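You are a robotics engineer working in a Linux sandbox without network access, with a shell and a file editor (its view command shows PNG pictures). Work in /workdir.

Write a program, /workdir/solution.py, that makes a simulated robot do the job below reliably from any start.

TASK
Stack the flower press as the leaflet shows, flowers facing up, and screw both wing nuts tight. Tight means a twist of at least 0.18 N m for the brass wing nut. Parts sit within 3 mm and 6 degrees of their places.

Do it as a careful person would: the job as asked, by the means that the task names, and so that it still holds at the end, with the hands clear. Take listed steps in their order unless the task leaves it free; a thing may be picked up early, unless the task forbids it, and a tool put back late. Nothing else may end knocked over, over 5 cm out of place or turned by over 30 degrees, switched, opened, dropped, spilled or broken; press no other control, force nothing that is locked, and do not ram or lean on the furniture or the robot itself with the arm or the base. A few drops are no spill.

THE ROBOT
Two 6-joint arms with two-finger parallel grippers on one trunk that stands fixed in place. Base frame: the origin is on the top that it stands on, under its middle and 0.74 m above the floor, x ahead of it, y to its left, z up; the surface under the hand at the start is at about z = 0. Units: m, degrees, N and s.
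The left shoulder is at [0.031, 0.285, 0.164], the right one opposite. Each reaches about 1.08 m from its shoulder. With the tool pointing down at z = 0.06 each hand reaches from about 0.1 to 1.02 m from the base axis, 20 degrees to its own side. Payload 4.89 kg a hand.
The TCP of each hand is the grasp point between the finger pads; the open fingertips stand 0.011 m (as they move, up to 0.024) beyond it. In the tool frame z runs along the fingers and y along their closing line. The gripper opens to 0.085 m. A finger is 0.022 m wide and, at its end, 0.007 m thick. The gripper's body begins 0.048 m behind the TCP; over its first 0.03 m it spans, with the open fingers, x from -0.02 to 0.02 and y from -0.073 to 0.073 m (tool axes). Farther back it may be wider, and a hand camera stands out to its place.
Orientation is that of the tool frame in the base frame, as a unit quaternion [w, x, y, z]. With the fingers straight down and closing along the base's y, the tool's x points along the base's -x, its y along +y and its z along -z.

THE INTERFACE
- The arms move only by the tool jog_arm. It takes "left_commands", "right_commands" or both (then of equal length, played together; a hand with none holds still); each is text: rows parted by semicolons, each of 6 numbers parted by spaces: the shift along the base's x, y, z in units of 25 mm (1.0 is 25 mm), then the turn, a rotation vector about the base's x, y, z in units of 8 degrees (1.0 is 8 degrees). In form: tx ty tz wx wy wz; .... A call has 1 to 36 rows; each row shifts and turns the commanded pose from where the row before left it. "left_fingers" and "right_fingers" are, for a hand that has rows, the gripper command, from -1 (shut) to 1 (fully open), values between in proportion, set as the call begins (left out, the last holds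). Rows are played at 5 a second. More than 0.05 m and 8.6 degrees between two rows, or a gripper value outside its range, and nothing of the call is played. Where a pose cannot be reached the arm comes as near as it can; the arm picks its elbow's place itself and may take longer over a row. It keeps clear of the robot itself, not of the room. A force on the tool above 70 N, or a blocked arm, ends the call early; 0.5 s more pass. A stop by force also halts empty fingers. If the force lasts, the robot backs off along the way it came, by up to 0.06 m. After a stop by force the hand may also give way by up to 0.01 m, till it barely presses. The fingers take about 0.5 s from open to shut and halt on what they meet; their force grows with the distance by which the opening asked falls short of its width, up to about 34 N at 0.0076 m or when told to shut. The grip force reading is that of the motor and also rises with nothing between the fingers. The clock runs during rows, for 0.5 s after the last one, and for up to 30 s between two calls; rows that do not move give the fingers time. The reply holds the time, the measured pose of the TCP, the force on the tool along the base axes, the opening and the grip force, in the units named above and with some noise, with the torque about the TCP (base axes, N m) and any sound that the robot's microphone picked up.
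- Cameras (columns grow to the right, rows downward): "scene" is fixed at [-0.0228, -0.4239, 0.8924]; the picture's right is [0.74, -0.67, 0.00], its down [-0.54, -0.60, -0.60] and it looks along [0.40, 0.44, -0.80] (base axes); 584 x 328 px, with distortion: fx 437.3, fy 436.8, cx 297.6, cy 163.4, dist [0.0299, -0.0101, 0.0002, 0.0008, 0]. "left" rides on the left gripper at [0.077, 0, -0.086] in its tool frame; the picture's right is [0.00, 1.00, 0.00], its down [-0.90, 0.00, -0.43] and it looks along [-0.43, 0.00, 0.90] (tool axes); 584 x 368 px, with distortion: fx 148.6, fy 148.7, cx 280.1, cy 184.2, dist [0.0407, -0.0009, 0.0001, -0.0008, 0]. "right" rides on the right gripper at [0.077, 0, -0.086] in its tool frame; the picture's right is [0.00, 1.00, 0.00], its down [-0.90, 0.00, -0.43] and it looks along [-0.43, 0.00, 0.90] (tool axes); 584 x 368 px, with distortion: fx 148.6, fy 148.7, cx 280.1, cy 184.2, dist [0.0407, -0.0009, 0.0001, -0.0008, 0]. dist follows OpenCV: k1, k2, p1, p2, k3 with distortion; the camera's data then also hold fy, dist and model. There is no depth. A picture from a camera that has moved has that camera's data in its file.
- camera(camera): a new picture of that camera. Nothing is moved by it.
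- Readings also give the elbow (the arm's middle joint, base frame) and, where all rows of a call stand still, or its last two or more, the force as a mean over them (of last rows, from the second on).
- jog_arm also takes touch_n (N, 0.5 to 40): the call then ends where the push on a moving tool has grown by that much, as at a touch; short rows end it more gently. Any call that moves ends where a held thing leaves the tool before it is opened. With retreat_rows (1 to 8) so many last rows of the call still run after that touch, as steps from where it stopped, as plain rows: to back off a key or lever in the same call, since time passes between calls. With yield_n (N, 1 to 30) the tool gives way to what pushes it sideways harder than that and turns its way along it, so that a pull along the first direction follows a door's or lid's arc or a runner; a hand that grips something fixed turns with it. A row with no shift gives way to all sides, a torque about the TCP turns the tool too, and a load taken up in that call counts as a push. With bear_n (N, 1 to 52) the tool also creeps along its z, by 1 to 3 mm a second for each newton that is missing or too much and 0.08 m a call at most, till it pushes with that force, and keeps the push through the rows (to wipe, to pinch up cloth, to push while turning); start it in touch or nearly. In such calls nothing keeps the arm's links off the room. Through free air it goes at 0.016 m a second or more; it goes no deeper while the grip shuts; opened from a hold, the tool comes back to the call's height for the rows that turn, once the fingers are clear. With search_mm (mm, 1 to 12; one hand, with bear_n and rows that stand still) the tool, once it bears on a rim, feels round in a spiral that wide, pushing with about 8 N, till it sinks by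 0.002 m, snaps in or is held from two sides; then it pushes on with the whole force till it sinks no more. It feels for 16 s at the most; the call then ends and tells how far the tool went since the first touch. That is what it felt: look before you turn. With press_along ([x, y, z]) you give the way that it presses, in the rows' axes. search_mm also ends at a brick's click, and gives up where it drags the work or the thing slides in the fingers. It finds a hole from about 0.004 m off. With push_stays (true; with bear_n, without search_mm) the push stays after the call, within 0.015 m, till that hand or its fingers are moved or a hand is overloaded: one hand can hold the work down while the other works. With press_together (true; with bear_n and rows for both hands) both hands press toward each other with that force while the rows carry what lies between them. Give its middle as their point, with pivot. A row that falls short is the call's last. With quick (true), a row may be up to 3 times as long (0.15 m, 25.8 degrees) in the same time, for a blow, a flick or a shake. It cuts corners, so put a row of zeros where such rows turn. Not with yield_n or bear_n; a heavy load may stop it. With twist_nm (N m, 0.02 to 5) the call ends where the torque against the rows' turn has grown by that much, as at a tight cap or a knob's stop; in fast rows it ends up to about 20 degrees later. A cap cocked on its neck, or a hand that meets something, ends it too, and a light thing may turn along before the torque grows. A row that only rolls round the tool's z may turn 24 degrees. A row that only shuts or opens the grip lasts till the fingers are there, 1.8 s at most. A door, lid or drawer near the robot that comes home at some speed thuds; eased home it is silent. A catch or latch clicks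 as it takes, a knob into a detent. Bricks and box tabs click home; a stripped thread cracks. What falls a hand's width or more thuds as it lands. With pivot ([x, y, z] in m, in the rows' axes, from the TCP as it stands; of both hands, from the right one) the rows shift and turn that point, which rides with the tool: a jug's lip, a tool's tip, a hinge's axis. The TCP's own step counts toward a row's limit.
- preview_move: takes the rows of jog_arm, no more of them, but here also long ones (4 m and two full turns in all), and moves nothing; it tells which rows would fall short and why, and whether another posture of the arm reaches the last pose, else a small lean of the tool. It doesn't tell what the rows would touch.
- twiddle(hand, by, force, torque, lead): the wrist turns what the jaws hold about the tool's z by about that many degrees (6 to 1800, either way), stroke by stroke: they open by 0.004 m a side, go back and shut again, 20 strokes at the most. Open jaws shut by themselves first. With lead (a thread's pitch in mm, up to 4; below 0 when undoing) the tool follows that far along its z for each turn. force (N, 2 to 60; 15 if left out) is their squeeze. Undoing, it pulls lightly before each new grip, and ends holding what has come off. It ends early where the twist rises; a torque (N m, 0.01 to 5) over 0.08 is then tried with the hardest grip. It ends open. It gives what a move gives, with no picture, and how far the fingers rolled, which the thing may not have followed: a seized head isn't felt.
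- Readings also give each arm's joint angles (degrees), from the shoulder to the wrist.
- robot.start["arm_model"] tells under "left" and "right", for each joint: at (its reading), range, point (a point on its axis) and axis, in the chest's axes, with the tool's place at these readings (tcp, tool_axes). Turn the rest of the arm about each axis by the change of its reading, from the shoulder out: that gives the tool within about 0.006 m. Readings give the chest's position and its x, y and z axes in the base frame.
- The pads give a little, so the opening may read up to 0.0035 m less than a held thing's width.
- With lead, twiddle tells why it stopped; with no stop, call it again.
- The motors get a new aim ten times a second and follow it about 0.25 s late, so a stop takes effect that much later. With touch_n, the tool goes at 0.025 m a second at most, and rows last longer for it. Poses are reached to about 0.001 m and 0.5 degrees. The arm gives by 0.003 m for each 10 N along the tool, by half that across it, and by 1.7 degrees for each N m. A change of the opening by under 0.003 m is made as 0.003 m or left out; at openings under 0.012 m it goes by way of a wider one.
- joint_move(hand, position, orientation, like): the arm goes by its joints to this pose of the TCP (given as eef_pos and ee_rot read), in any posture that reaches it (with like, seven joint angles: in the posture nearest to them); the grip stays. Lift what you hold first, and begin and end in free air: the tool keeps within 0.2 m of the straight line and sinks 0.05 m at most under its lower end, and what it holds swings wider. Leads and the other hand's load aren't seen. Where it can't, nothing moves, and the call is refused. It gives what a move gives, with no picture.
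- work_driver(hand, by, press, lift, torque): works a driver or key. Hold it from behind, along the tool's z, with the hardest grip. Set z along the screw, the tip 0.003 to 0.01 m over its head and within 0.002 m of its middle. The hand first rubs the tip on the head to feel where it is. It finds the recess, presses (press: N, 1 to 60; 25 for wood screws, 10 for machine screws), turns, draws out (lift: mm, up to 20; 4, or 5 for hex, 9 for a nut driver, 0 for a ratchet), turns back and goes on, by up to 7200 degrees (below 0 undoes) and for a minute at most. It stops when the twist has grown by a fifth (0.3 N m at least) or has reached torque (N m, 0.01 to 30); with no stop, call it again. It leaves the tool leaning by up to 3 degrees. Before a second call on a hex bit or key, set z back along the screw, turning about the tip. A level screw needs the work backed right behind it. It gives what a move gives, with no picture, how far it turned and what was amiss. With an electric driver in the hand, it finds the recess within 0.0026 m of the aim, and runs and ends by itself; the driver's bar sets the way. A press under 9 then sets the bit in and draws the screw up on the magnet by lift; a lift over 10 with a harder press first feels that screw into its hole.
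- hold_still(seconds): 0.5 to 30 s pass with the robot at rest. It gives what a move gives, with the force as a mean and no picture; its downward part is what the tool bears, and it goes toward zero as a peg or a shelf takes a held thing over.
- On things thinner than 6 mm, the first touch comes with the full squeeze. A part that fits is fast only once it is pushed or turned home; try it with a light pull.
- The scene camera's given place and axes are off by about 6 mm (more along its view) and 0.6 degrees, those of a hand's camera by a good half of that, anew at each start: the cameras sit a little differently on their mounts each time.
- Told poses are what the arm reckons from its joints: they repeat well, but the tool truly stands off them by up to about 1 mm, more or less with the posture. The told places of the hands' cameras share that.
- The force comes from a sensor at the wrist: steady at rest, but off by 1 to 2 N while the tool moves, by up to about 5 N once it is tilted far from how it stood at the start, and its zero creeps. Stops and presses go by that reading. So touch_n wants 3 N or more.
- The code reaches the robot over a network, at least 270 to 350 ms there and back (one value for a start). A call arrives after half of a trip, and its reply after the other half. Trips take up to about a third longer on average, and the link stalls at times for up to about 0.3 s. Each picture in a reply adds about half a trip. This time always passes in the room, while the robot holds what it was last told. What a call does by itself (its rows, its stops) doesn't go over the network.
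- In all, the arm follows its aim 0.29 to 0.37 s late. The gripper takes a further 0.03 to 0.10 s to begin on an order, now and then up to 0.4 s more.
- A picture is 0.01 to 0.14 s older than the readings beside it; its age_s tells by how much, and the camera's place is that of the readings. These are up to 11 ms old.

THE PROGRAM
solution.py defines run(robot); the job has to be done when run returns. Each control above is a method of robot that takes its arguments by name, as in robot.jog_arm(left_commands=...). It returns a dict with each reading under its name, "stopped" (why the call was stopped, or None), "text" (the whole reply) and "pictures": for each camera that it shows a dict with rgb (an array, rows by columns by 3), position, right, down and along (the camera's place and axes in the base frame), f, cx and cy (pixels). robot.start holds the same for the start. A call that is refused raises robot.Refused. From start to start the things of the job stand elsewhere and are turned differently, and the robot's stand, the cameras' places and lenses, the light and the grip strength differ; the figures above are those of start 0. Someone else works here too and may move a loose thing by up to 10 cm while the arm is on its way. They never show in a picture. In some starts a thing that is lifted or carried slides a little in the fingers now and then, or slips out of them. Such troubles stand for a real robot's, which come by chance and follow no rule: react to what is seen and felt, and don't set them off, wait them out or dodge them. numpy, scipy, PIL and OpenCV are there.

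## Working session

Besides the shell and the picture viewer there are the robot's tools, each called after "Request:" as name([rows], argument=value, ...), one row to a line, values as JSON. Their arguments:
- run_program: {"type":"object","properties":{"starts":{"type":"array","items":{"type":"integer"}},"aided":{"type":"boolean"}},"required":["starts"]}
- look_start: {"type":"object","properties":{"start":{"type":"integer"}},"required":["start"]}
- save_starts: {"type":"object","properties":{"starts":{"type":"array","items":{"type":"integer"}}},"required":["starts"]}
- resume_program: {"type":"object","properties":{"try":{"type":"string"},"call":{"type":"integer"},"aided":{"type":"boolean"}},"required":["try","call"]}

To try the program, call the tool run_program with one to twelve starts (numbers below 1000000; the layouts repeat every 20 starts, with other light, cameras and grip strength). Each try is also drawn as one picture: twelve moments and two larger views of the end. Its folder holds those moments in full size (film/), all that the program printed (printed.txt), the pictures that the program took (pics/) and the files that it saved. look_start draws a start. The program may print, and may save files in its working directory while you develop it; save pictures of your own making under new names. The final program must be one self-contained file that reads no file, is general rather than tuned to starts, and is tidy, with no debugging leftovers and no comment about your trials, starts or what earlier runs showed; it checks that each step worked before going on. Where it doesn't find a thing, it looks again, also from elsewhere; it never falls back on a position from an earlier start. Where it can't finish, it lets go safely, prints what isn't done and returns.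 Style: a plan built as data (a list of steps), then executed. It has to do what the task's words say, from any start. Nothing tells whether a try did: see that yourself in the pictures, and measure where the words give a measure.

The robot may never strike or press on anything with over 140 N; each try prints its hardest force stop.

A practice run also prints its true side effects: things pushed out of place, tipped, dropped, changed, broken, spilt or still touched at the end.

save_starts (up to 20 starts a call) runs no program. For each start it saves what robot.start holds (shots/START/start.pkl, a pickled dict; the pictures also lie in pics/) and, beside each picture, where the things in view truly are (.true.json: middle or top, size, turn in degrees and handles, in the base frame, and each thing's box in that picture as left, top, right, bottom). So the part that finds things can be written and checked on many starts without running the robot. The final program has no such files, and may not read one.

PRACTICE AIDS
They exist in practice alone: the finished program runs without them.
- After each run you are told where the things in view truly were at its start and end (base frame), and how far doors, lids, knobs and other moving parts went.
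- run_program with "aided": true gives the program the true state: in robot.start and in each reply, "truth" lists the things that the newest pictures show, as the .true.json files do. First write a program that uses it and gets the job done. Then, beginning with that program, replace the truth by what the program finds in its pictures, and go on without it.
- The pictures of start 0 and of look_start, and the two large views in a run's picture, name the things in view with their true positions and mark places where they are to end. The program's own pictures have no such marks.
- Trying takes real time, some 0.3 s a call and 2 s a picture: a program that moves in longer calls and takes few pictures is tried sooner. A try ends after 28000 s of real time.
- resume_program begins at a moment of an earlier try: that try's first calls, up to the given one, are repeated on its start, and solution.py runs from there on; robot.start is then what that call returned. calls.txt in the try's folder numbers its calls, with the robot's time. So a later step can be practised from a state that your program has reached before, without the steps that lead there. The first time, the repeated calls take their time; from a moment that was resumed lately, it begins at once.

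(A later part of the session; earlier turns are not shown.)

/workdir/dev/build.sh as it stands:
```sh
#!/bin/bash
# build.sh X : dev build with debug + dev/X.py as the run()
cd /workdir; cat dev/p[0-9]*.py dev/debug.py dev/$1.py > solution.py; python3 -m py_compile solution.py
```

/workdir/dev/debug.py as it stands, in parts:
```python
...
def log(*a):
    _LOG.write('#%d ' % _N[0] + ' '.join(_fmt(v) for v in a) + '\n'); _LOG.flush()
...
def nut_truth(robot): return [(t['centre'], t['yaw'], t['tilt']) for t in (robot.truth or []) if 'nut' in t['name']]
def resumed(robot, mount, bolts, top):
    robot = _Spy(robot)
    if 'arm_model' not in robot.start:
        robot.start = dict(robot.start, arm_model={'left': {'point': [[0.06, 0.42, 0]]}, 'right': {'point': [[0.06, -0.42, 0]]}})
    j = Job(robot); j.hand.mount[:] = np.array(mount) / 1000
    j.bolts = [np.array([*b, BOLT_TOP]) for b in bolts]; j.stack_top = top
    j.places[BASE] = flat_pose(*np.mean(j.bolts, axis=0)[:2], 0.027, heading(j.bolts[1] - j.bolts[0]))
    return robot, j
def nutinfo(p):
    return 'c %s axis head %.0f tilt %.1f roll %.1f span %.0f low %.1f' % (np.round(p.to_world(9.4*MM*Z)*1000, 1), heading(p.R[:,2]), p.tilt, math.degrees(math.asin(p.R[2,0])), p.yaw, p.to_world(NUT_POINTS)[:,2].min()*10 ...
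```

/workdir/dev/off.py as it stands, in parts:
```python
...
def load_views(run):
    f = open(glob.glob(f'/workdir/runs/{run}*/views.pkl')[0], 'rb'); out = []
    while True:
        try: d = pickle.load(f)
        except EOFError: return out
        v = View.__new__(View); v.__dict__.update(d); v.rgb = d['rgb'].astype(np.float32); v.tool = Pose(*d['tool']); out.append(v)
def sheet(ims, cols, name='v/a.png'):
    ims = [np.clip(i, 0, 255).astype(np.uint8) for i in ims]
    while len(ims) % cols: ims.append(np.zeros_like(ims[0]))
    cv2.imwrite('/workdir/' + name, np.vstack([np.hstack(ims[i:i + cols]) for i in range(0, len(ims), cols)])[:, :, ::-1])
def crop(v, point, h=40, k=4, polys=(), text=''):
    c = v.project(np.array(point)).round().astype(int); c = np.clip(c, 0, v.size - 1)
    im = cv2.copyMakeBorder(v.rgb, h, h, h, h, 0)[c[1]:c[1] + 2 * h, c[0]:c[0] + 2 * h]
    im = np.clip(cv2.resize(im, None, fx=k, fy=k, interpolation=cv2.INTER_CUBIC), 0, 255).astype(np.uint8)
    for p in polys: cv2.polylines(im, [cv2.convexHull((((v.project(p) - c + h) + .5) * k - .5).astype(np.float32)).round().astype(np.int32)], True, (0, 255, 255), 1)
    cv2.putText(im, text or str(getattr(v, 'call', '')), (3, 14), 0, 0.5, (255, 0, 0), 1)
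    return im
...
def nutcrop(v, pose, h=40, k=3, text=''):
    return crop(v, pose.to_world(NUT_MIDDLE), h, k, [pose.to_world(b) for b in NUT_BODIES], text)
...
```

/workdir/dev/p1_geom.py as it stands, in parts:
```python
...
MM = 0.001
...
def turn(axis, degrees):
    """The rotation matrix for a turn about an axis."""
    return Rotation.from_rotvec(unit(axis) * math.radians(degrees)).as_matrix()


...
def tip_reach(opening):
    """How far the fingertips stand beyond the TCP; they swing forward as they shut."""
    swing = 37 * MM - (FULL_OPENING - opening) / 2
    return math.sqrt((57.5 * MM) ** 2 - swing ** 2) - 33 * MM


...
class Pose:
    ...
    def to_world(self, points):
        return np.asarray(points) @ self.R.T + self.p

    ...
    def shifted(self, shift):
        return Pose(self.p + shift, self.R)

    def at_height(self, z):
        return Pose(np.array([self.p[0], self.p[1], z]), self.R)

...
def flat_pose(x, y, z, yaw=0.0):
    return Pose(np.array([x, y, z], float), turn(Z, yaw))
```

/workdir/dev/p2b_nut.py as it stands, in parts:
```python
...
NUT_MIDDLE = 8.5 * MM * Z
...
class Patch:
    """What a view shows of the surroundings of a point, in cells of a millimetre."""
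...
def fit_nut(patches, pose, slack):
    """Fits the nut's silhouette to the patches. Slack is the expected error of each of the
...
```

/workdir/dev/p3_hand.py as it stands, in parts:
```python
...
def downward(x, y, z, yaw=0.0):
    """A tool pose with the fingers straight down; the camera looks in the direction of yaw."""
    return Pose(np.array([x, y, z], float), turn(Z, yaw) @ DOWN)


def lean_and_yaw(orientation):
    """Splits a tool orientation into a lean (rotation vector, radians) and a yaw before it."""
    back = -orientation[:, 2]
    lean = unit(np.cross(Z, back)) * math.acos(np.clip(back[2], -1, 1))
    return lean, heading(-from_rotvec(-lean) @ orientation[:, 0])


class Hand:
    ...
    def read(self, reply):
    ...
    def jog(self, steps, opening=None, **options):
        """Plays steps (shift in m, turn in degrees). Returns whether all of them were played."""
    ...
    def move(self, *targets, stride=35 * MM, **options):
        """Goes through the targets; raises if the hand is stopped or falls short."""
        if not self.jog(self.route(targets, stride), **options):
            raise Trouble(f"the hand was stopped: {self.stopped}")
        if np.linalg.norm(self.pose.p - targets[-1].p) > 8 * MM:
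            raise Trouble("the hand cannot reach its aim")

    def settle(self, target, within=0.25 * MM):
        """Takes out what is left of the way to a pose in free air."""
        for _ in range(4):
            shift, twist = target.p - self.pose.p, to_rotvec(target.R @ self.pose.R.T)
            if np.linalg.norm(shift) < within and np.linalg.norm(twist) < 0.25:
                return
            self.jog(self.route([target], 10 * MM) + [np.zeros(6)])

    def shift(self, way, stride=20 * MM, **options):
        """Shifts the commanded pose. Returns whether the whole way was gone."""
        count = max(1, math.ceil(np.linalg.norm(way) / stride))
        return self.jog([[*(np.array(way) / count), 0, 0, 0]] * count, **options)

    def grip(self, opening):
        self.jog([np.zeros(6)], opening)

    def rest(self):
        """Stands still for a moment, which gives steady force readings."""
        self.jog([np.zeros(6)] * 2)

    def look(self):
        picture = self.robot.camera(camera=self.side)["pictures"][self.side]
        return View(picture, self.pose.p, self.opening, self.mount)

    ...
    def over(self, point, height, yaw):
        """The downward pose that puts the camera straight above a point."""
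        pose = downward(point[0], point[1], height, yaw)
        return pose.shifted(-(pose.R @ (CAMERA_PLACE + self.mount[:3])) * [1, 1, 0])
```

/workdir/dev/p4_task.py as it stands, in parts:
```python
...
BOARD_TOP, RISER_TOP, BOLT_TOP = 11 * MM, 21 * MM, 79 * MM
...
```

View /workdir/v/a.png

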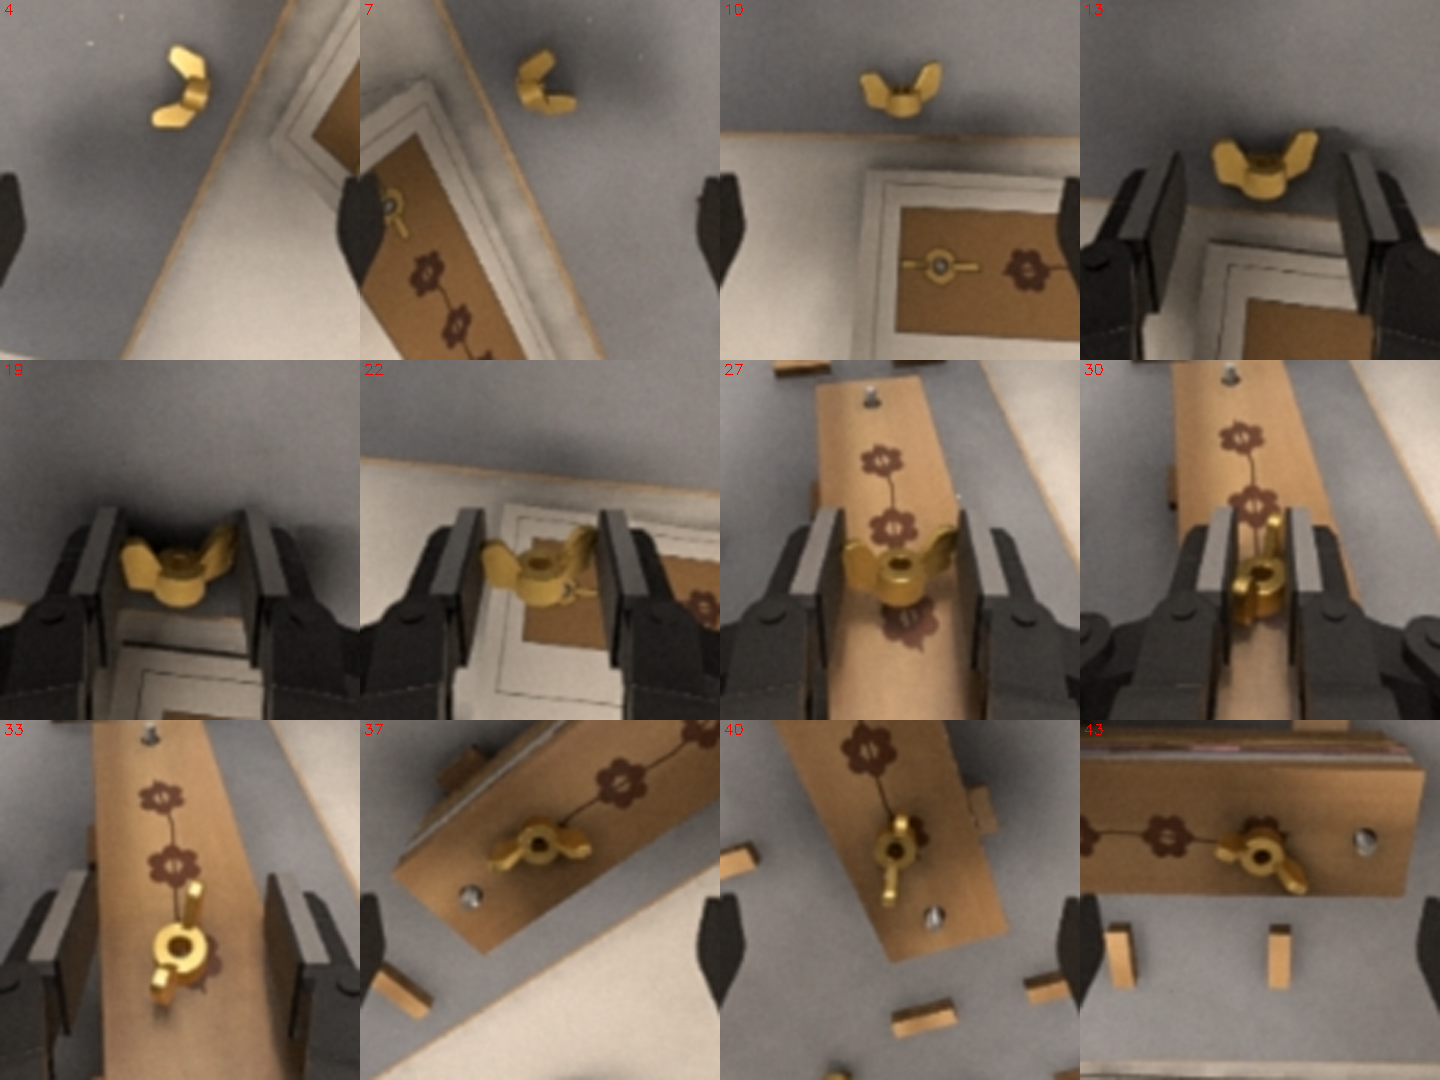

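View /workdir/runs/007_start4/film.png

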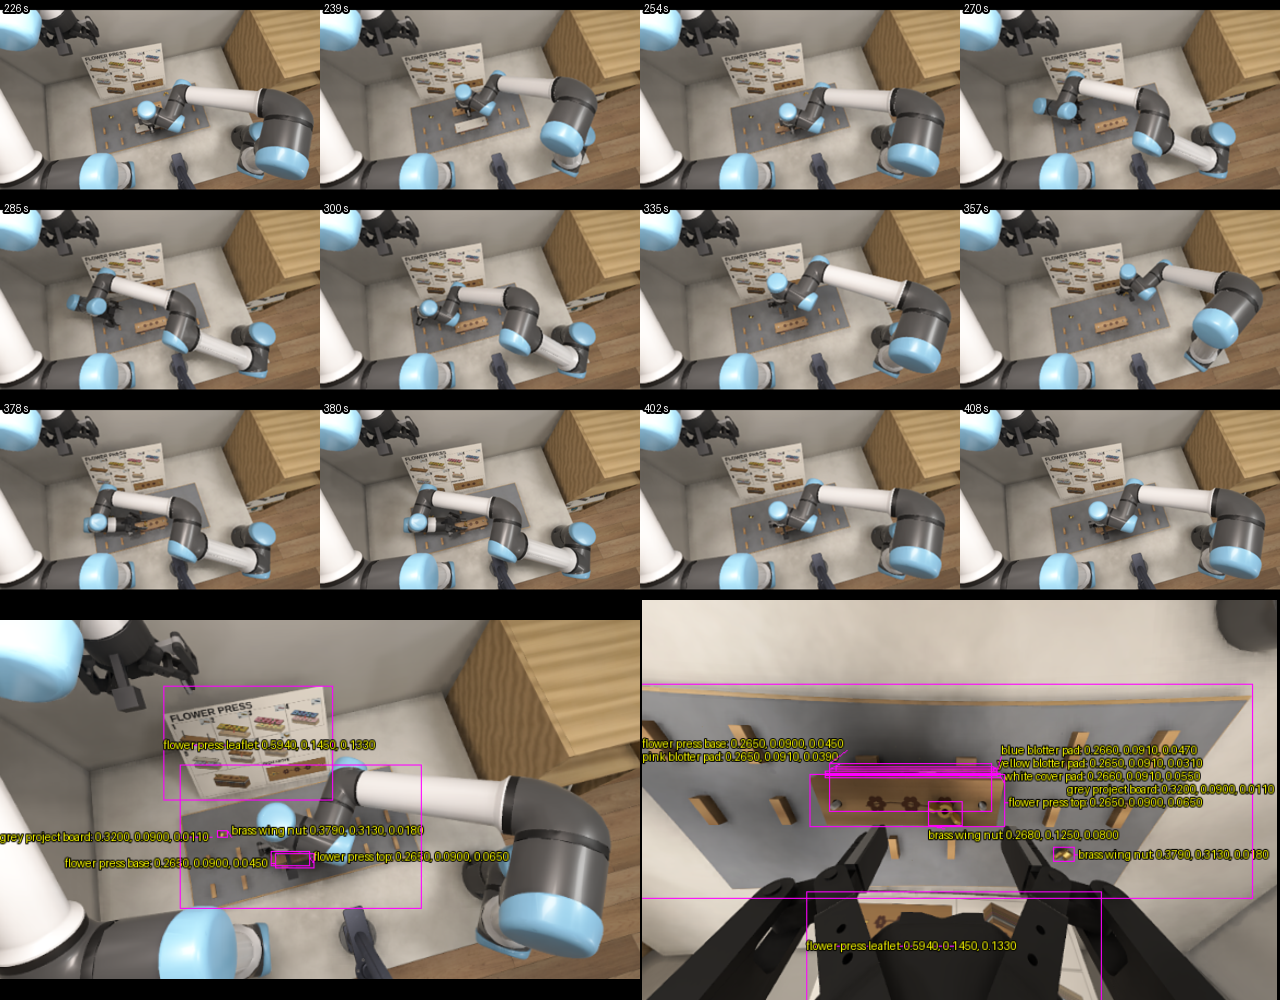

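```bash
cd /workdir
cat > dev/x4.py <<'E'
def run(robot):
    robot, j = resumed(robot, [-1.31,1.73,-0.36,4.08,-9.61,-8.32], [(0.2651,0.0178),(0.2652,0.1619)], 0.071); h = j.hand
    nut = flat_pose(0.2678, 0.1245, 0.071, 61)
    UP = (3*MM, 3*MM, 0.1*MM, .002, .002, .1)
    views = []
    for yaw in (-119, 61):
        p = h.over(nut.p, 0.115, yaw); h.move(p.at_height(0.125), p); h.settle(p, 0.6 * MM); views.append(h.look())
        n, o = fit_nut([Patch(views[-1], nut.to_world(NUT_MIDDLE))], nut, UP); log('one', nutinfo(n), o)
    nut, o = fit_nut([Patch(v, nut.to_world(NUT_MIDDLE)) for v in views], nut, UP); log('both', nutinfo(nut), o, nut_truth(robot))
    grasp = downward(nut.p[0], nut.p[1], 0.071 + 2.5 * MM + tip_reach(15 * MM), nut.yaw)
    h.move(grasp.at_height(0.125), opening=28 * MM); h.move(grasp, touch_n=5); h.settle(grasp)
    log('at', h.pose.p - grasp.p, h.force)
    h.grip(0); h.rest(); log('grip', h.opening, h.force, h.torque, h.pose.p - grasp.p)
    b = j.bolts[0]
    zt = BOLT_TOP + 2.5 * MM + tip_reach(15 * MM)
    h.move(h.pose.at_height(zt + 8 * MM), downward(b[0], b[1], zt + 8 * MM, nut.yaw)); h.rest(); h.look(); log(nut_truth(robot))
    for dx in (4, 2, 1.5, 1, 0.5, -2, -1.5, -1, -0.5, 0):
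        p = downward(b[0], b[1], zt + 2 * MM, nut.yaw).shifted(turn(Z, nut.yaw) @ X * dx * MM)
        h.move(h.pose.at_height(zt + 2 * MM), p); h.settle(p)
        off = (h.pose.p - b) @ turn(Z, nut.yaw)
        done = h.shift(-9 * MM * Z, stride=1.5 * MM, touch_n=4); h.rest()
        log('probe', dx, off[:2] * 1000, done, 'sank', (zt - h.pose.p[2]) * 1000, h.force, h.torque)
    h.look(); log(nut_truth(robot))
    h.rest()
E
dev/build.sh x4
```

```text
(no output)
```

Request:
resume_program(try="007_start4", call=237, aided=true)

```text
start 4: the program ran to its end; ended at 538 s after 88 calls; force stops 0; side effects: fp nut1 is still touched; picture: runs/008_start4/film.png
truly, at the start (base frame, m): yellow blotter pad middle [0.22, -0.14, 0.025], turned -90.0 degrees; pink blotter pad middle [0.305, 0.32, 0.025], turned -90.0 degrees; blue blotter pad middle [0.305, -0.14, 0.025], turned -90.0 degrees; white cover pad middle [0.22, 0.32, 0.025], turned -90.0 degrees; flower press top middle [0.37, 0.09, 0.027], turned -90.0 degrees; brass wing nut middle [0.378, 0.311, 0.019], turned 64.0 degrees; brass wing nut middle [0.439, -0.047, 0.019], turned -86.0 degrees; flower press leaflet middle [0.594, 0.145, 0.133], turned -93.0 degrees; grey project board middle [0.32, 0.09, 0.011], turned -90.0 degrees; flower press base middle [0.265, 0.09, 0.045], turned -90.0 degrees
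truly, at the end (base frame, m): yellow blotter pad middle [0.266, 0.091, 0.031], turned -91.0 degrees; pink blotter pad middle [0.266, 0.091, 0.039], turned -91.0 degrees; blue blotter pad middle [0.266, 0.091, 0.047], turned -91.0 degrees; white cover pad middle [0.266, 0.091, 0.055], turned -91.0 degrees; flower press top middle [0.266, 0.091, 0.065], turned -90.0 degrees; brass wing nut middle [0.379, 0.313, 0.018], turned 64.0 degrees; brass wing nut middle [0.265, 0.018, 0.087], turned 84.0 degrees; flower press base middle [0.265, 0.09, 0.045], turned -90.0 degrees; grey project board middle [0.32, 0.09, 0.011], turned -90.0 degrees; flower press leaflet middle [0.594, 0.145, 0.133], turned -93.0 degrees
```

```bash
cd /workdir; grep -v STOP runs/008_start4/dev_log.txt; python3 - <<'E'
exec(open('/workdir/dev/off.py').read())
V=load_views('008')
nut=flat_pose(0.2678, 0.1245, 0.071, 61)
ims=[nutcrop(v,nut,45,4) for v in V[:2]]+[crop(v,v.tool.to_world([0,0,0.02]),45,4) for v in V[2:]]
sheet(ims,4)
E
```

```text
#2 one c [268.2 124.5  80.4] axis head 142 tilt 0.0 roll -0.0 span 62 low 71.0 0.796
#5 one c [267.9 124.6  80.4] axis head -180 tilt 0.0 roll 0.0 span 61 low 71.0 0.7581
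#5 both c [268.  124.5  80.4] axis head 158 tilt 0.0 roll 0.0 span 61 low 71.0 0.7726 (((0.379 0.313 0.018) 64 90) ((0.268 0.125 0.08) 62 0))
#11 at [-0.0007 0.0000 0.0006] [0.0000 0.7000 0.2000]
#13 grip 0.0152 [-0.2000 0.2000 0.3000] [-0.0500 -0.0200 0.0100] [-0.0006 0.0000 0.0007]
#16 (((0.379 0.313 0.018) 64 90) ((0.265 0.019 0.095) 62 0))
#23 probe 4 [3.63 -0.1905] False sank -0.6348 [0.0000 0.1000 0.2000] [-0.0300 -0.0200 0.0200]
#30 probe 2 [2.03 -0.6024] False sank 0.06521 [0.1000 0.6000 -1.80] [-0.0400 0.0300 0.0100]
#37 probe 1.5 [1.16 0.1734] False sank 1.365 [0.1000 0.3000 0.3000] [-0.0500 0.0200 0.0300]
#44 probe 1 [0.8462 0.1181] False sank 1.465 [-0.1000 0.0000 0.6000] [-0.0300 -0.0100 0.0200]
#51 probe 0.5 [0.8712 0.7007] False sank 1.365 [0.0000 0.0000 0.5000] [-0.0400 -0.0100 0.0100]
#58 probe -2 [-1.26 0.2259] False sank 0.8652 [1.20 3.60 0.3000] [0.0400 0.0200 0.0100]
#65 probe -1.5 [-1.09 0.5448] False sank 1.565 [-0.1000 0.3000 0.1000] [-0.0600 -0.0100 0.0200]
#72 probe -1 [-1.37 -0.6279] False sank 1.265 [-0.1000 0.6000 -0.1000] [-0.1000 -0.0300 0.0300]
#79 probe -0.5 [-0.5651 0.8311] False sank 1.065 [0.2000 0.5000 0.1000] [-0.1000 0.0100 0.0200]
#86 probe 0 [0.7333 -0.5122] False sank 1.465 [0.1000 0.2000 0.3000] [-0.0500 0.0000 0.0200]
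#87 (((0.379 0.313 0.018) 64 90) ((0.265 0.018 0.087) 84 1))
```

View /workdir/v/a.png

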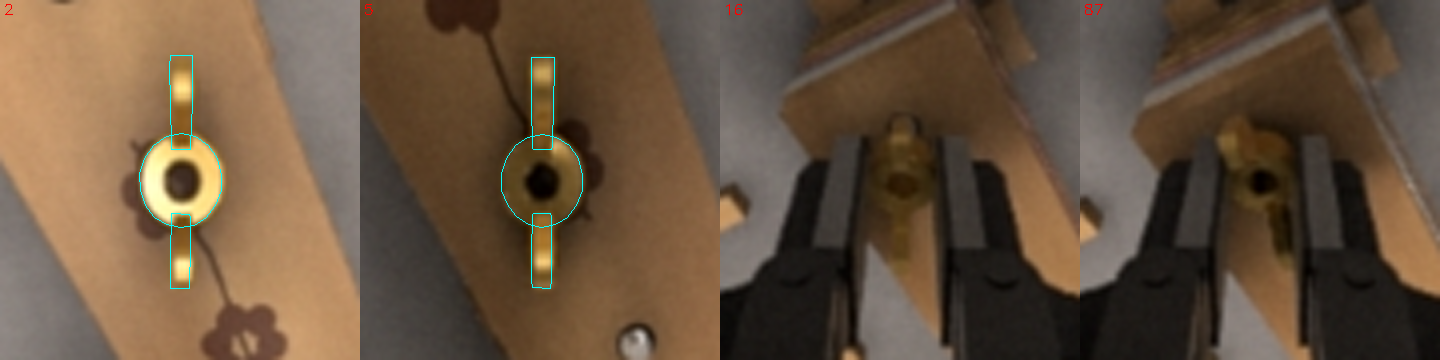

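```bash
cd /workdir
cat > dev/x5.py <<'E'
def run(robot):
    robot, j = resumed(robot, [-1.31,1.73,-0.36,4.08,-9.61,-8.32], [(0.2651,0.0178),(0.2652,0.1619)], 0.071); h = j.hand
    b = j.bolts[0]
    def st(tag): log(tag, 'xyz', (h.pose.p - b) * 1000, 'yaw', lean_and_yaw(h.pose.R)[1], 'F', h.force, 'T', h.torque, 'w', h.opening)
    h.rest(); st('start')
    h.jog([np.zeros(6)] * 3, bear_n=6); st('bear')
    for k in range(2):
        h.jog([[0, 0, 0, 0, 0, -15]] * 4, bear_n=6, twist_nm=0.15); st('turn')
    h.rest(); st('rest'); h.look(); log(nut_truth(robot))
    for s in range(7):
        h.grip(46 * MM); h.look(); log('open', nut_truth(robot))
        h.jog([[0, 0, 0, 0, 0, 22.5]] * 8); h.rest(); st('back')
        h.grip(0); st('shut')
        for k in range(2):
            ok = h.jog([[0, 0, 0, 0, 0, -15]] * 6, bear_n=4, twist_nm=0.15); st('turn')
            if not ok: break
        h.rest(); st('rest')
        if not ok: break
    h.look(); log(nut_truth(robot))
    h.rest()
E
dev/build.sh x5; tail -2 runs/008_start4/calls.txt
```

```text
324 536.5 s camera
325 538.1 s jog_arm
```

Request:
resume_program(try="008_start4", call=325, aided=true)

```text
start 4: the program ran to its end; ended at 644 s after 64 calls; force stops 0; side effects: fp top is still touched; fp nut1 is still touched; picture: runs/009_start4/film.png
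truly, at the start (base frame, m): yellow blotter pad middle [0.22, -0.14, 0.025], turned -90.0 degrees; pink blotter pad middle [0.305, 0.32, 0.025], turned -90.0 degrees; blue blotter pad middle [0.305, -0.14, 0.025], turned -90.0 degrees; white cover pad middle [0.22, 0.32, 0.025], turned -90.0 degrees; flower press top middle [0.37, 0.09, 0.027], turned -90.0 degrees; brass wing nut middle [0.378, 0.311, 0.019], turned 64.0 degrees; brass wing nut middle [0.439, -0.047, 0.019], turned -86.0 degrees; flower press leaflet middle [0.594, 0.145, 0.133], turned -93.0 degrees; grey project board middle [0.32, 0.09, 0.011], turned -90.0 degrees; flower press base middle [0.265, 0.09, 0.045], turned -90.0 degrees
truly, at the end (base frame, m): yellow blotter pad middle [0.266, 0.092, 0.031], turned -90.0 degrees; pink blotter pad middle [0.267, 0.092, 0.039], turned -90.0 degrees; blue blotter pad middle [0.266, 0.092, 0.047], turned -90.0 degrees; white cover pad middle [0.267, 0.092, 0.055], turned -90.0 degrees; flower press top middle [0.266, 0.089, 0.065], turned -91.0 degrees; brass wing nut middle [0.379, 0.313, 0.018], turned 64.0 degrees; brass wing nut middle [0.265, 0.019, 0.082], turned 144.0 degrees; flower press base middle [0.266, 0.091, 0.045], turned -90.0 degrees; grey project board middle [0.32, 0.09, 0.011], turned -90.0 degrees; flower press leaflet middle [0.594, 0.145, 0.133], turned -93.0 degrees
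```

```bash
cd /workdir; cat runs/009_start4/dev_log.txt | cut -c1-330; python3 - <<'E'
exec(open('/workdir/dev/off.py').read())
V=load_views('009')
ims=[crop(v,v.tool.to_world([0,0,0.02]),45,3) for v in V]
sheet(ims,5)
E
```

```text
#1 start xyz [0.5000 0.6000 25.50] yaw 61.49 F [0.3000 0.1000 0.3000] T [-0.0500 0.0300 0.0100] w 0.014
#2 bear xyz [0.8000 0.8000 25.20] yaw 61.49 F [-0.6000 -0.9000 5.30] T [-0.0800 0.0000 0.0100] w 0.014
#3 turn xyz [0.8000 0.1000 25.00] yaw 1.49 F [1.30 -3.20 7.50] T [-0.1100 0.0400 0.0500] w 0.014
#4 turn xyz [0.4000 -0.3000 24.80] yaw -58.31 F [-2.00 -3.90 6.30] T [-0.0700 0.0500 0.0400] w 0.014
#5 rest xyz [0.5000 -0.2000 24.80] yaw -58.31 F [-1.80 -3.50 6.20] T [-0.0500 0.0100 0.0500] w 0.014
#6 (((0.379 0.313 0.018) 64 90) ((0.265 0.018 0.086) -36 0))
#8 open (((0.379 0.313 0.018) 64 90) ((0.265 0.019 0.086) -36 0))
#10 back xyz [0.5000 0.3000 21.80] yaw 121.1 F [0.6000 0.6000 0.1000] T [-0.0900 0.0600 0.0200] w 0.0464
#11 shut xyz [0.5000 0.3000 21.90] yaw 121.4 F [-0.5000 0.4000 0.7000] T [-0.0700 -0.0600 0.0000] w 0.014
#12 turn xyz [0.0000 0.3000 21.70] yaw 31.43 F [-0.6000 -0.9000 2.70] T [-0.0600 0.0200 0.0300] w 0.014
#13 turn xyz [-0.2000 0.9000 21.80] yaw -58.57 F [-0.8000 -0.1000 3.30] T [-0.0400 0.0100 0.0500] w 0.014
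#14 rest xyz [-0.1000 0.9000 21.80] yaw -58.67 F [-0.7000 0.0000 3.50] T [-0.0500 0.0300 0.0400] w 0.014
#16 open (((0.379 0.313 0.018) 64 90) ((0.265 0.019 0.086) 144 0))
#18 back xyz [0.4000 0.0000 20.50] yaw 121.5 F [0.0000 0.1000 0.2000] T [-0.0400 -0.0100 0.0200] w 0.0464
#19 shut xyz [0.3000 0.0000 20.70] yaw 121.4 F [-0.2000 0.6000 0.5000] T [-0.0500 -0.0400 0.0200] w 0.014
#20 turn xyz [-0.2000 0.5000 20.40] yaw 31.43 F [-0.9000 0.5000 3.20] T [-0.1000 -0.0500 0.0400] w 0.014
#21 turn xyz [0.2000 0.9000 20.10] yaw -58.67 F [-1.50 0.3000 6.00] T [-0.0800 -0.0500 0.0500] w 0.014
#22 rest xyz [0.3000 0.9000 20.10] yaw -58.67 F [-1.30 0.2000 5.80] T [-0.0800 -0.0300 0.0500] w 0.014
#24 open (((0.379 0.313 0.018) 64 90) ((0.266 0.018 0.085) -36 0))
#26 back xyz [0.2000 0.8000 18.80] yaw 121.4 F [0.2000 0.1000 -0.1000] T [-0.0300 0.0200 0.0100] w 0.0464
#27 shut xyz [0.1000 0.8000 18.90] yaw 121.4 F [-0.5000 0.0000 -0.1000] T [0.0000 -0.0900 0.0000] w 0.014
#28 turn xyz [0.6000 0.5000 18.60] yaw 31.58 F [0.0000 -0.7000 3.10] T [0.0000 -0.0300 0.0500] w 0.014
#29 turn xyz [0.4000 0.0000 18.30] yaw -58.82 F [-0.9000 0.1000 3.20] T [-0.0900 0.0400 0.0500] w 0.014
#30 rest xyz [0.5000 0.0000 18.30] yaw -58.92 F [-0.9000 -0.3000 3.50] T [-0.0400 0.0200 0.0300] w 0.014
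#32 open (((0.379 0.313 0.018) 64 90) ((0.265 0.019 0.085) 144 0))
#34 back xyz [0.4000 0.1000 17.20] yaw 121.4 F [0.0000 0.3000 0.4000] T [-0.0600 -0.0200 0.0300] w 0.0464
#35 shut xyz [0.4000 0.1000 17.30] yaw 121.4 F [0.3000 0.0000 0.5000] T [-0.0300 0.0200 0.0200] w 0.014
#36 turn xyz [-0.4000 0.4000 16.90] yaw 31.58 F [0.2000 0.4000 3.20] T [-0.0700 0.0000 0.0400] w 0.014
#37 turn xyz [-0.2000 0.9000 16.60] yaw -58.82 F [-0.6000 0.4000 3.40] T [-0.0800 0.0200 0.0400] w 0.014
#38 rest xyz [-0.2000 0.9000 16.60] yaw -58.82 F [-0.6000 0.2000 3.50] T [-0.0300 0.0000 0.0400] w 0.014
#40 open (((0.379 0.313 0.018) 64 90) ((0.265 0.018 0.084) -36 0))
#42 back xyz [0.8000 0.4000 15.50] yaw 121.4 F [-0.1000 0.0000 0.2000] T [-0.0300 -0.0300 0.0100] w 0.046
#43 shut xyz [0.6000 0.3000 16.00] yaw 121.4 F [-0.8000 -1.30 1.50] T [0.0200 -0.0400 0.0200] w 0.014
#44 turn xyz [0.3000 0.3000 15.80] yaw 31.47 F [-0.1000 -0.2000 2.90] T [-0.0500 -0.0100 0.0900] w 0.014
#45 turn xyz [0.1000 0.4000 15.60] yaw -58.67 F [-0.3000 -0.8000 6.10] T [-0.0600 0.0900 0.1000] w 0.014
#46 rest xyz [0.1000 0.5000 15.60] yaw -58.82 F [-0.2000 -1.00 5.90] T [-0.0200 0.0900 0.0700] w 0.014
#48 open (((0.379 0.313 0.018) 64 90) ((0.265 0.019 0.084) 144 0))
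#50 back xyz [0.3000 0.8000 13.50] yaw 121.4 F [-0.1000 0.5000 0.2000] T [-0.0900 -0.0200 0.0000] w 0.046
#51 shut xyz [0.1000 0.7000 15.70] yaw 121.4 F [-1.60 -1.00 5.10] T [-0.0800 -0.1100 0.0200] w 0.014
#52 turn xyz [0.4000 0.7000 15.40] yaw 31.43 F [-0.7000 -1.10 5.90] T [-0.0300 -0.0200 0.1100] w 0.014
#53 turn xyz [0.1000 0.4000 15.30] yaw -58.67 F [-0.6000 -0.8000 3.80] T [0.1600 0.1500 0.1300] w 0.014
#54 rest xyz [0.0000 0.4000 15.30] yaw -58.67 F [-0.7000 -0.6000 3.80] T [0.1500 0.1400 0.1100] w 0.014
#56 open (((0.379 0.313 0.018) 64 90) ((0.265 0.019 0.083) -36 0))
#58 back xyz [0.2000 0.6000 14.20] yaw 121.4 F [-0.2000 0.1000 0.2000] T [-0.0400 -0.0300 0.0100] w 0.046
#59 shut xyz [0.3000 0.8000 15.70] yaw 121.4 F [0.0000 -0.4000 3.40] T [0.0500 -0.1400 0.0000] w 0.014
#60 turn xyz [0.3000 0.7000 15.50] yaw 31.58 F [-0.2000 -0.7000 3.40] T [0.0400 0.0100 0.1300] w 0.014
#61 turn xyz [0.2000 0.6000 15.30] yaw -58.41 F [-0.1000 -0.7000 5.90] T [-0.0400 0.0800 0.1400] w 0.014
#62 rest xyz [0.2000 0.6000 15.30] yaw -58.57 F [0.1000 -1.00 5.80] T [-0.0100 0.1300 0.1200] w 0.014
#63 (((0.379 0.313 0.018) 64 90) ((0.265 0.019 0.082) 144 0))
```

View /workdir/v/a.png

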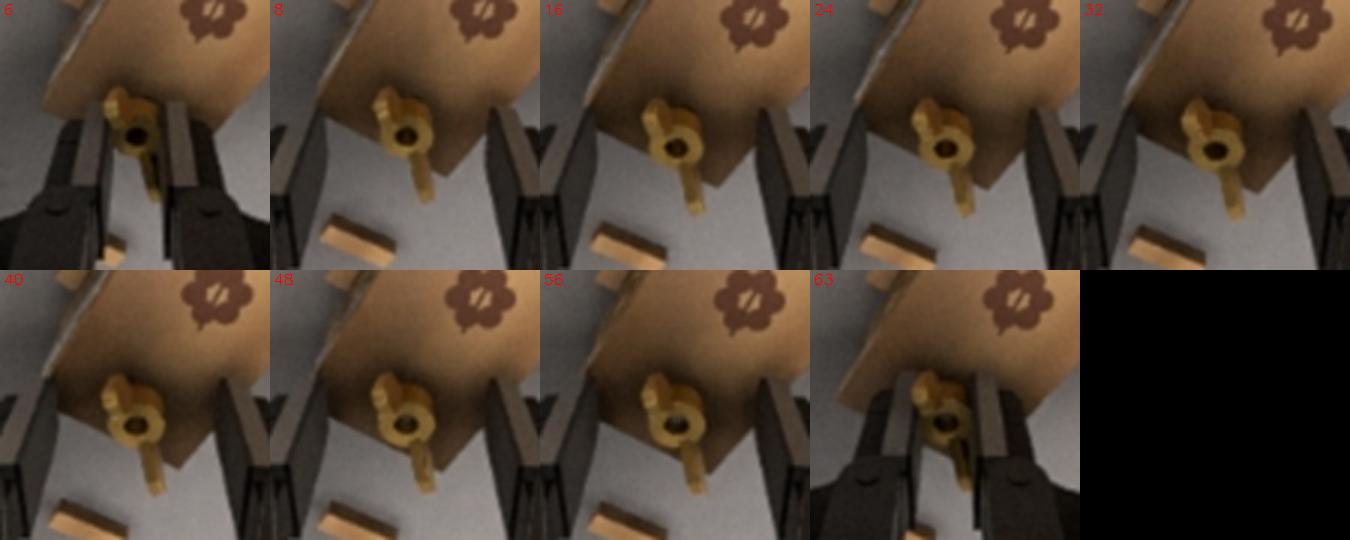

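```bash
cd /workdir
cat > dev/x6.py <<'E'
def run(robot):
    robot, j = resumed(robot, [-1.31,1.73,-0.36,4.08,-9.61,-8.32], [(0.2651,0.0178),(0.2652,0.1619)], 0.071); h = j.hand
    b = j.bolts[0]
    def st(tag): log(tag, 'xyz', (h.pose.p - b) * 1000, 'yaw', lean_and_yaw(h.pose.R)[1], 'F', h.force, 'T', h.torque, 'w', h.opening)
    h.grip(46 * MM)
    yaw = 144
    for s in range(7):
        p = downward(b[0], b[1], 0.0985, yaw)
        h.move(h.pose.at_height(0.0985), p); h.settle(p, 0.5 * MM); h.rest(); st('back'); zero = h.torque[2]
        h.look(); log('open', nut_truth(robot))
        h.grip(0); st('shut')
        ok = h.jog([[0, 0, -0.5 * MM / 22, 0, 0, -180 / 22]] * 22, twist_nm=0.07); st('turn')
        h.rest(); st('rest')
        if not ok: break
        h.grip(46 * MM)
    for k in range(30):
        h.jog([[0, 0, 0, 0, 0, -3]] * 2 + [np.zeros(6)] * 2); st('creep')
        if h.torque[2] - zero > 0.33 or lean_and_yaw(h.pose.R)[1] < -105: break
    h.look(); log(nut_truth(robot))
    h.grip(46 * MM); st('open')
    h.look(); log(nut_truth(robot))
    h.move(h.pose.at_height(0.14))
E
dev/build.sh x6; tail -2 runs/009_start4/calls.txt
```

```text
388 642.3 s camera
389 643.9 s jog_arm
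```

Request:
resume_program(try="009_start4", call=389, aided=true)

```text
start 4: the program ran to its end; ended at 783 s after 68 calls; force stops 0; side effects: none; picture: runs/010_start4/film.png
truly, at the start (base frame, m): yellow blotter pad middle [0.22, -0.14, 0.025], turned -90.0 degrees; pink blotter pad middle [0.305, 0.32, 0.025], turned -90.0 degrees; blue blotter pad middle [0.305, -0.14, 0.025], turned -90.0 degrees; white cover pad middle [0.22, 0.32, 0.025], turned -90.0 degrees; flower press top middle [0.37, 0.09, 0.027], turned -90.0 degrees; brass wing nut middle [0.378, 0.311, 0.019], turned 64.0 degrees; brass wing nut middle [0.439, -0.047, 0.019], turned -86.0 degrees; flower press leaflet middle [0.594, 0.145, 0.133], turned -93.0 degrees; grey project board middle [0.32, 0.09, 0.011], turned -90.0 degrees; flower press base middle [0.265, 0.09, 0.045], turned -90.0 degrees
truly, at the end (base frame, m): yellow blotter pad middle [0.266, 0.091, 0.031], turned -91.0 degrees; pink blotter pad middle [0.266, 0.091, 0.039], turned -91.0 degrees; blue blotter pad middle [0.266, 0.091, 0.047], turned -91.0 degrees; white cover pad middle [0.267, 0.091, 0.055], turned -91.0 degrees; flower press top middle [0.266, 0.089, 0.065], turned -91.0 degrees; brass wing nut middle [0.38, 0.313, 0.018], turned 64.0 degrees; brass wing nut middle [0.265, 0.018, 0.08], turned 35.0 degrees; flower press base middle [0.265, 0.09, 0.045], turned -90.0 degrees; grey project board middle [0.32, 0.09, 0.011], turned -90.0 degrees; flower press leaflet middle [0.594, 0.145, 0.133], turned -93.0 degrees
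```

```bash
cd /workdir; cat runs/010_start4/dev_log.txt | cut -c1-300
```

```text
#7 back xyz [-0.3000 0.0000 19.90] yaw 144.1 F [0.2000 0.3000 -0.2000] T [-0.0600 0.0100 0.0200] w 0.046
#8 open (((0.379 0.313 0.018) 64 90) ((0.266 0.019 0.083) 145 0))
#9 shut xyz [-0.2000 0.1000 20.20] yaw 143.7 F [0.2000 0.9000 0.8000] T [-0.0100 -0.0500 0.0100] w 0.0152
#10 turn xyz [-0.7000 -0.2000 19.70] yaw -36.25 F [-0.2000 0.1000 0.3000] T [-0.0600 -0.0100 0.0100] w 0.0152
#11 rest xyz [-0.7000 -0.2000 19.70] yaw -36.22 F [-0.1000 0.0000 0.2000] T [-0.0300 -0.0400 -0.0300] w 0.0152
#18 back xyz [0.1000 0.2000 19.20] yaw 144.3 F [0.2000 0.0000 0.0000] T [-0.0200 0.0200 0.0000] w 0.0464
#19 open (((0.379 0.313 0.018) 64 90) ((0.264 0.018 0.082) -35 0))
#20 shut xyz [0.1000 -0.1000 19.30] yaw 144.3 F [0.0000 -1.30 0.5000] T [-0.0700 0.0200 0.0100] w 0.0152
#21 turn xyz [-0.4000 0.2000 18.80] yaw -36 F [-0.6000 0.8000 -0.1000] T [-0.0800 -0.0800 0.0000] w 0.0152
#22 rest xyz [-0.4000 0.2000 18.80] yaw -35.89 F [-0.5000 0.5000 0.4000] T [-0.0600 -0.0800 -0.0200] w 0.0152
#29 back xyz [0.3000 0.2000 19.20] yaw 143.7 F [-0.1000 0.1000 -0.3000] T [-0.0400 -0.0300 0.0100] w 0.0464
#30 open (((0.379 0.313 0.018) 64 90) ((0.265 0.017 0.082) 145 0))
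#31 shut xyz [0.2000 -0.1000 19.30] yaw 143.7 F [-0.6000 -1.10 0.3000] T [-0.1100 0.0100 0.0000] w 0.0152
#32 turn xyz [0.0000 -0.2000 19.40] yaw -36 F [0.2000 0.5000 0.4000] T [-0.0800 0.0100 0.0100] w 0.0152
#33 rest xyz [0.0000 -0.3000 19.40] yaw -35.89 F [0.1000 0.5000 0.3000] T [-0.0900 0.0100 0.0100] w 0.0152
#36 back xyz [-0.1000 0.0000 19.50] yaw 143.7 F [-0.2000 -0.4000 0.8000] T [0.0500 -0.0600 0.0000] w 0.0464
#37 open (((0.379 0.313 0.018) 64 90) ((0.265 0.018 0.081) -34 0))
#38 shut xyz [-0.2000 -0.2000 19.60] yaw 143.7 F [-0.8000 -1.50 0.9000] T [-0.0600 -0.0400 0.0100] w 0.0152
#39 turn xyz [0.0000 0.0000 19.50] yaw -36.22 F [0.1000 0.3000 -0.1000] T [-0.0700 0.0400 0.0400] w 0.0152
#40 rest xyz [0.1000 -0.1000 19.10] yaw -36.25 F [0.1000 -0.6000 0.3000] T [0.0100 -0.0300 0.0000] w 0.0152
#47 back xyz [0.9000 0.0000 19.90] yaw 144 F [0.5000 0.3000 -0.2000] T [-0.0600 0.0300 -0.0100] w 0.046
#48 open (((0.379 0.313 0.018) 64 90) ((0.265 0.018 0.081) 146 0))
#49 shut xyz [0.8000 -0.2000 20.00] yaw 144 F [0.1000 -1.00 0.2000] T [-0.0700 0.0700 0.0100] w 0.0152
#50   STOP jog_arm stopped in row 8 (right hand): the torque grew by the amount asked; the commanded pose is now the measured one
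#50 turn xyz [0.1000 -0.5000 20.20] yaw 86.51 F [-0.1000 -0.2000 0.1000] T [0.0000 -0.0300 -0.0500] w 0.0152
#51 rest xyz [0.1000 -0.4000 20.20] yaw 86.6 F [0.1000 -0.2000 0.0000] T [0.0000 -0.0300 -0.0300] w 0.0152
#52 creep xyz [0.0000 -0.4000 20.20] yaw 81.08 F [-0.3000 -0.3000 0.1000] T [0.0300 -0.0200 0.0500] w 0.0152
#53 creep xyz [-0.1000 -0.4000 20.20] yaw 75.05 F [0.1000 -0.5000 0.3000] T [0.0400 0.0600 0.0700] w 0.0152
#54 creep xyz [-0.1000 -0.4000 20.20] yaw 69.06 F [0.2000 0.0000 0.0000] T [0.0000 0.0600 0.0400] w 0.0152
#55 creep xyz [-0.2000 -0.3000 20.20] yaw 62.67 F [0.0000 0.1000 0.3000] T [-0.0100 0.0300 -0.0200] w 0.0149
#56 creep xyz [-0.3000 -0.3000 20.20] yaw 56.87 F [0.0000 0.1000 0.5000] T [-0.0100 0.0000 0.0400] w 0.0144
#57 creep xyz [-0.3000 -0.2000 20.20] yaw 51.03 F [-0.1000 0.0000 0.4000] T [0.0000 0.0000 0.0800] w 0.014
#58 creep xyz [-0.1000 -0.2000 20.20] yaw 45.18 F [-0.9000 0.1000 0.2000] T [0.0100 -0.0400 0.1100] w 0.014
#59 creep xyz [-0.3000 -0.1000 20.20] yaw 39.15 F [-0.2000 0.5000 -0.1000] T [-0.0300 -0.0100 0.1200] w 0.014
#60 creep xyz [0.0000 -0.1000 20.30] yaw 32.99 F [-2.30 1.00 0.7000] T [0.0100 0.0800 0.2100] w 0.0144
#61 creep xyz [-0.2000 0.0000 20.20] yaw 27.07 F [-0.6000 0.3000 0.0000] T [-0.0300 0.0100 0.2100] w 0.0144
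#62 creep xyz [0.0000 0.0000 20.30] yaw 21.2 F [-2.30 0.9000 0.7000] T [0.0300 0.0900 0.2700] w 0.0144
#63 creep xyz [-0.1000 0.0000 20.30] yaw 15.51 F [-2.20 1.20 0.5000] T [-0.0700 0.1400 0.3100] w 0.0144
#64 creep xyz [-0.1000 0.1000 20.10] yaw 9.518 F [-2.20 1.20 0.5000] T [0.0100 0.2100 0.3800] w 0.0144
#65 (((0.38 0.313 0.018) 64 90) ((0.265 0.018 0.081) 35 1))
#66 open xyz [0.4000 -0.2000 19.90] yaw 8.833 F [0.0000 0.2000 0.2000] T [-0.0400 -0.0400 0.0100] w 0.0464
#67 (((0.38 0.313 0.018) 64 90) ((0.265 0.018 0.08) 35 0))
```

```bash
cd /workdir
cat > dev/x7.py <<'E'
def run(robot):
    robot, j = resumed(robot, [-1.31,1.73,-0.36,4.08,-9.61,-8.32], [(0.2651,0.0178),(0.2652,0.1619)], 0.071); h = j.hand
    b = j.bolts[0]
    def st(tag): log(tag, 'xyz', (h.pose.p - b) * 1000, 'yaw', lean_and_yaw(h.pose.R)[1], 'F', h.force, 'T', h.torque, 'w', h.opening)
    p = downward(b[0], b[1], 0.0975, 50)
    h.move(p.at_height(0.13)); h.move(p, touch_n=5); h.settle(p, 0.5 * MM); st('open')
    h.grip(0); r = robot.hold_still(seconds=1); log(r['text'][:1500])
    for k in range(3):
        h.jog([[0, 0, 0, 0, 0, -5]] * 2); st('turn')
        h.rest(); st('  rest')
    h.grip(30 * MM); p = downward(b[0], b[1], 0.0975, 35); h.move(p); h.settle(p, 0.5 * MM); h.grip(0); h.rest(); st('shut')
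    for k in range(7):
        h.jog([[0, 0, 0.4 * MM, 0, 0, 0]] * 2); st('pull')
        h.rest(); st('  rest')
        if h.force[2] < -9: break
    h.grip(46 * MM); h.look(); log(nut_truth(robot))
    h.move(h.pose.at_height(0.14))
E
dev/build.sh x7; tail -2 runs/010_start4/calls.txt
```

```text
456 781.1 s camera
457 782.6 s jog_arm
```

Request:
resume_program(try="010_start4", call=457, aided=true)

```text
start 4: the program ran to its end; ended at 838 s after 39 calls; force stops 0; side effects: none; picture: runs/011_start4/film.png
truly, at the start (base frame, m): yellow blotter pad middle [0.22, -0.14, 0.025], turned -90.0 degrees; pink blotter pad middle [0.305, 0.32, 0.025], turned -90.0 degrees; blue blotter pad middle [0.305, -0.14, 0.025], turned -90.0 degrees; white cover pad middle [0.22, 0.32, 0.025], turned -90.0 degrees; flower press top middle [0.37, 0.09, 0.027], turned -90.0 degrees; brass wing nut middle [0.378, 0.311, 0.019], turned 64.0 degrees; brass wing nut middle [0.439, -0.047, 0.019], turned -86.0 degrees; flower press leaflet middle [0.594, 0.145, 0.133], turned -93.0 degrees; grey project board middle [0.32, 0.09, 0.011], turned -90.0 degrees; flower press base middle [0.265, 0.09, 0.045], turned -90.0 degrees
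truly, at the end (base frame, m): yellow blotter pad middle [0.265, 0.091, 0.031], turned -90.0 degrees; pink blotter pad middle [0.265, 0.091, 0.039], turned -90.0 degrees; blue blotter pad middle [0.265, 0.091, 0.047], turned -90.0 degrees; white cover pad middle [0.266, 0.091, 0.055], turned -90.0 degrees; flower press top middle [0.265, 0.089, 0.065], turned -91.0 degrees; brass wing nut middle [0.38, 0.313, 0.018], turned 64.0 degrees; brass wing nut middle [0.264, 0.018, 0.08], turned 35.0 degrees; flower press base middle [0.264, 0.09, 0.045], turned -90.0 degrees; grey project board middle [0.32, 0.09, 0.011], turned -90.0 degrees; flower press leaflet middle [0.594, 0.145, 0.133], turned -93.0 degrees
```

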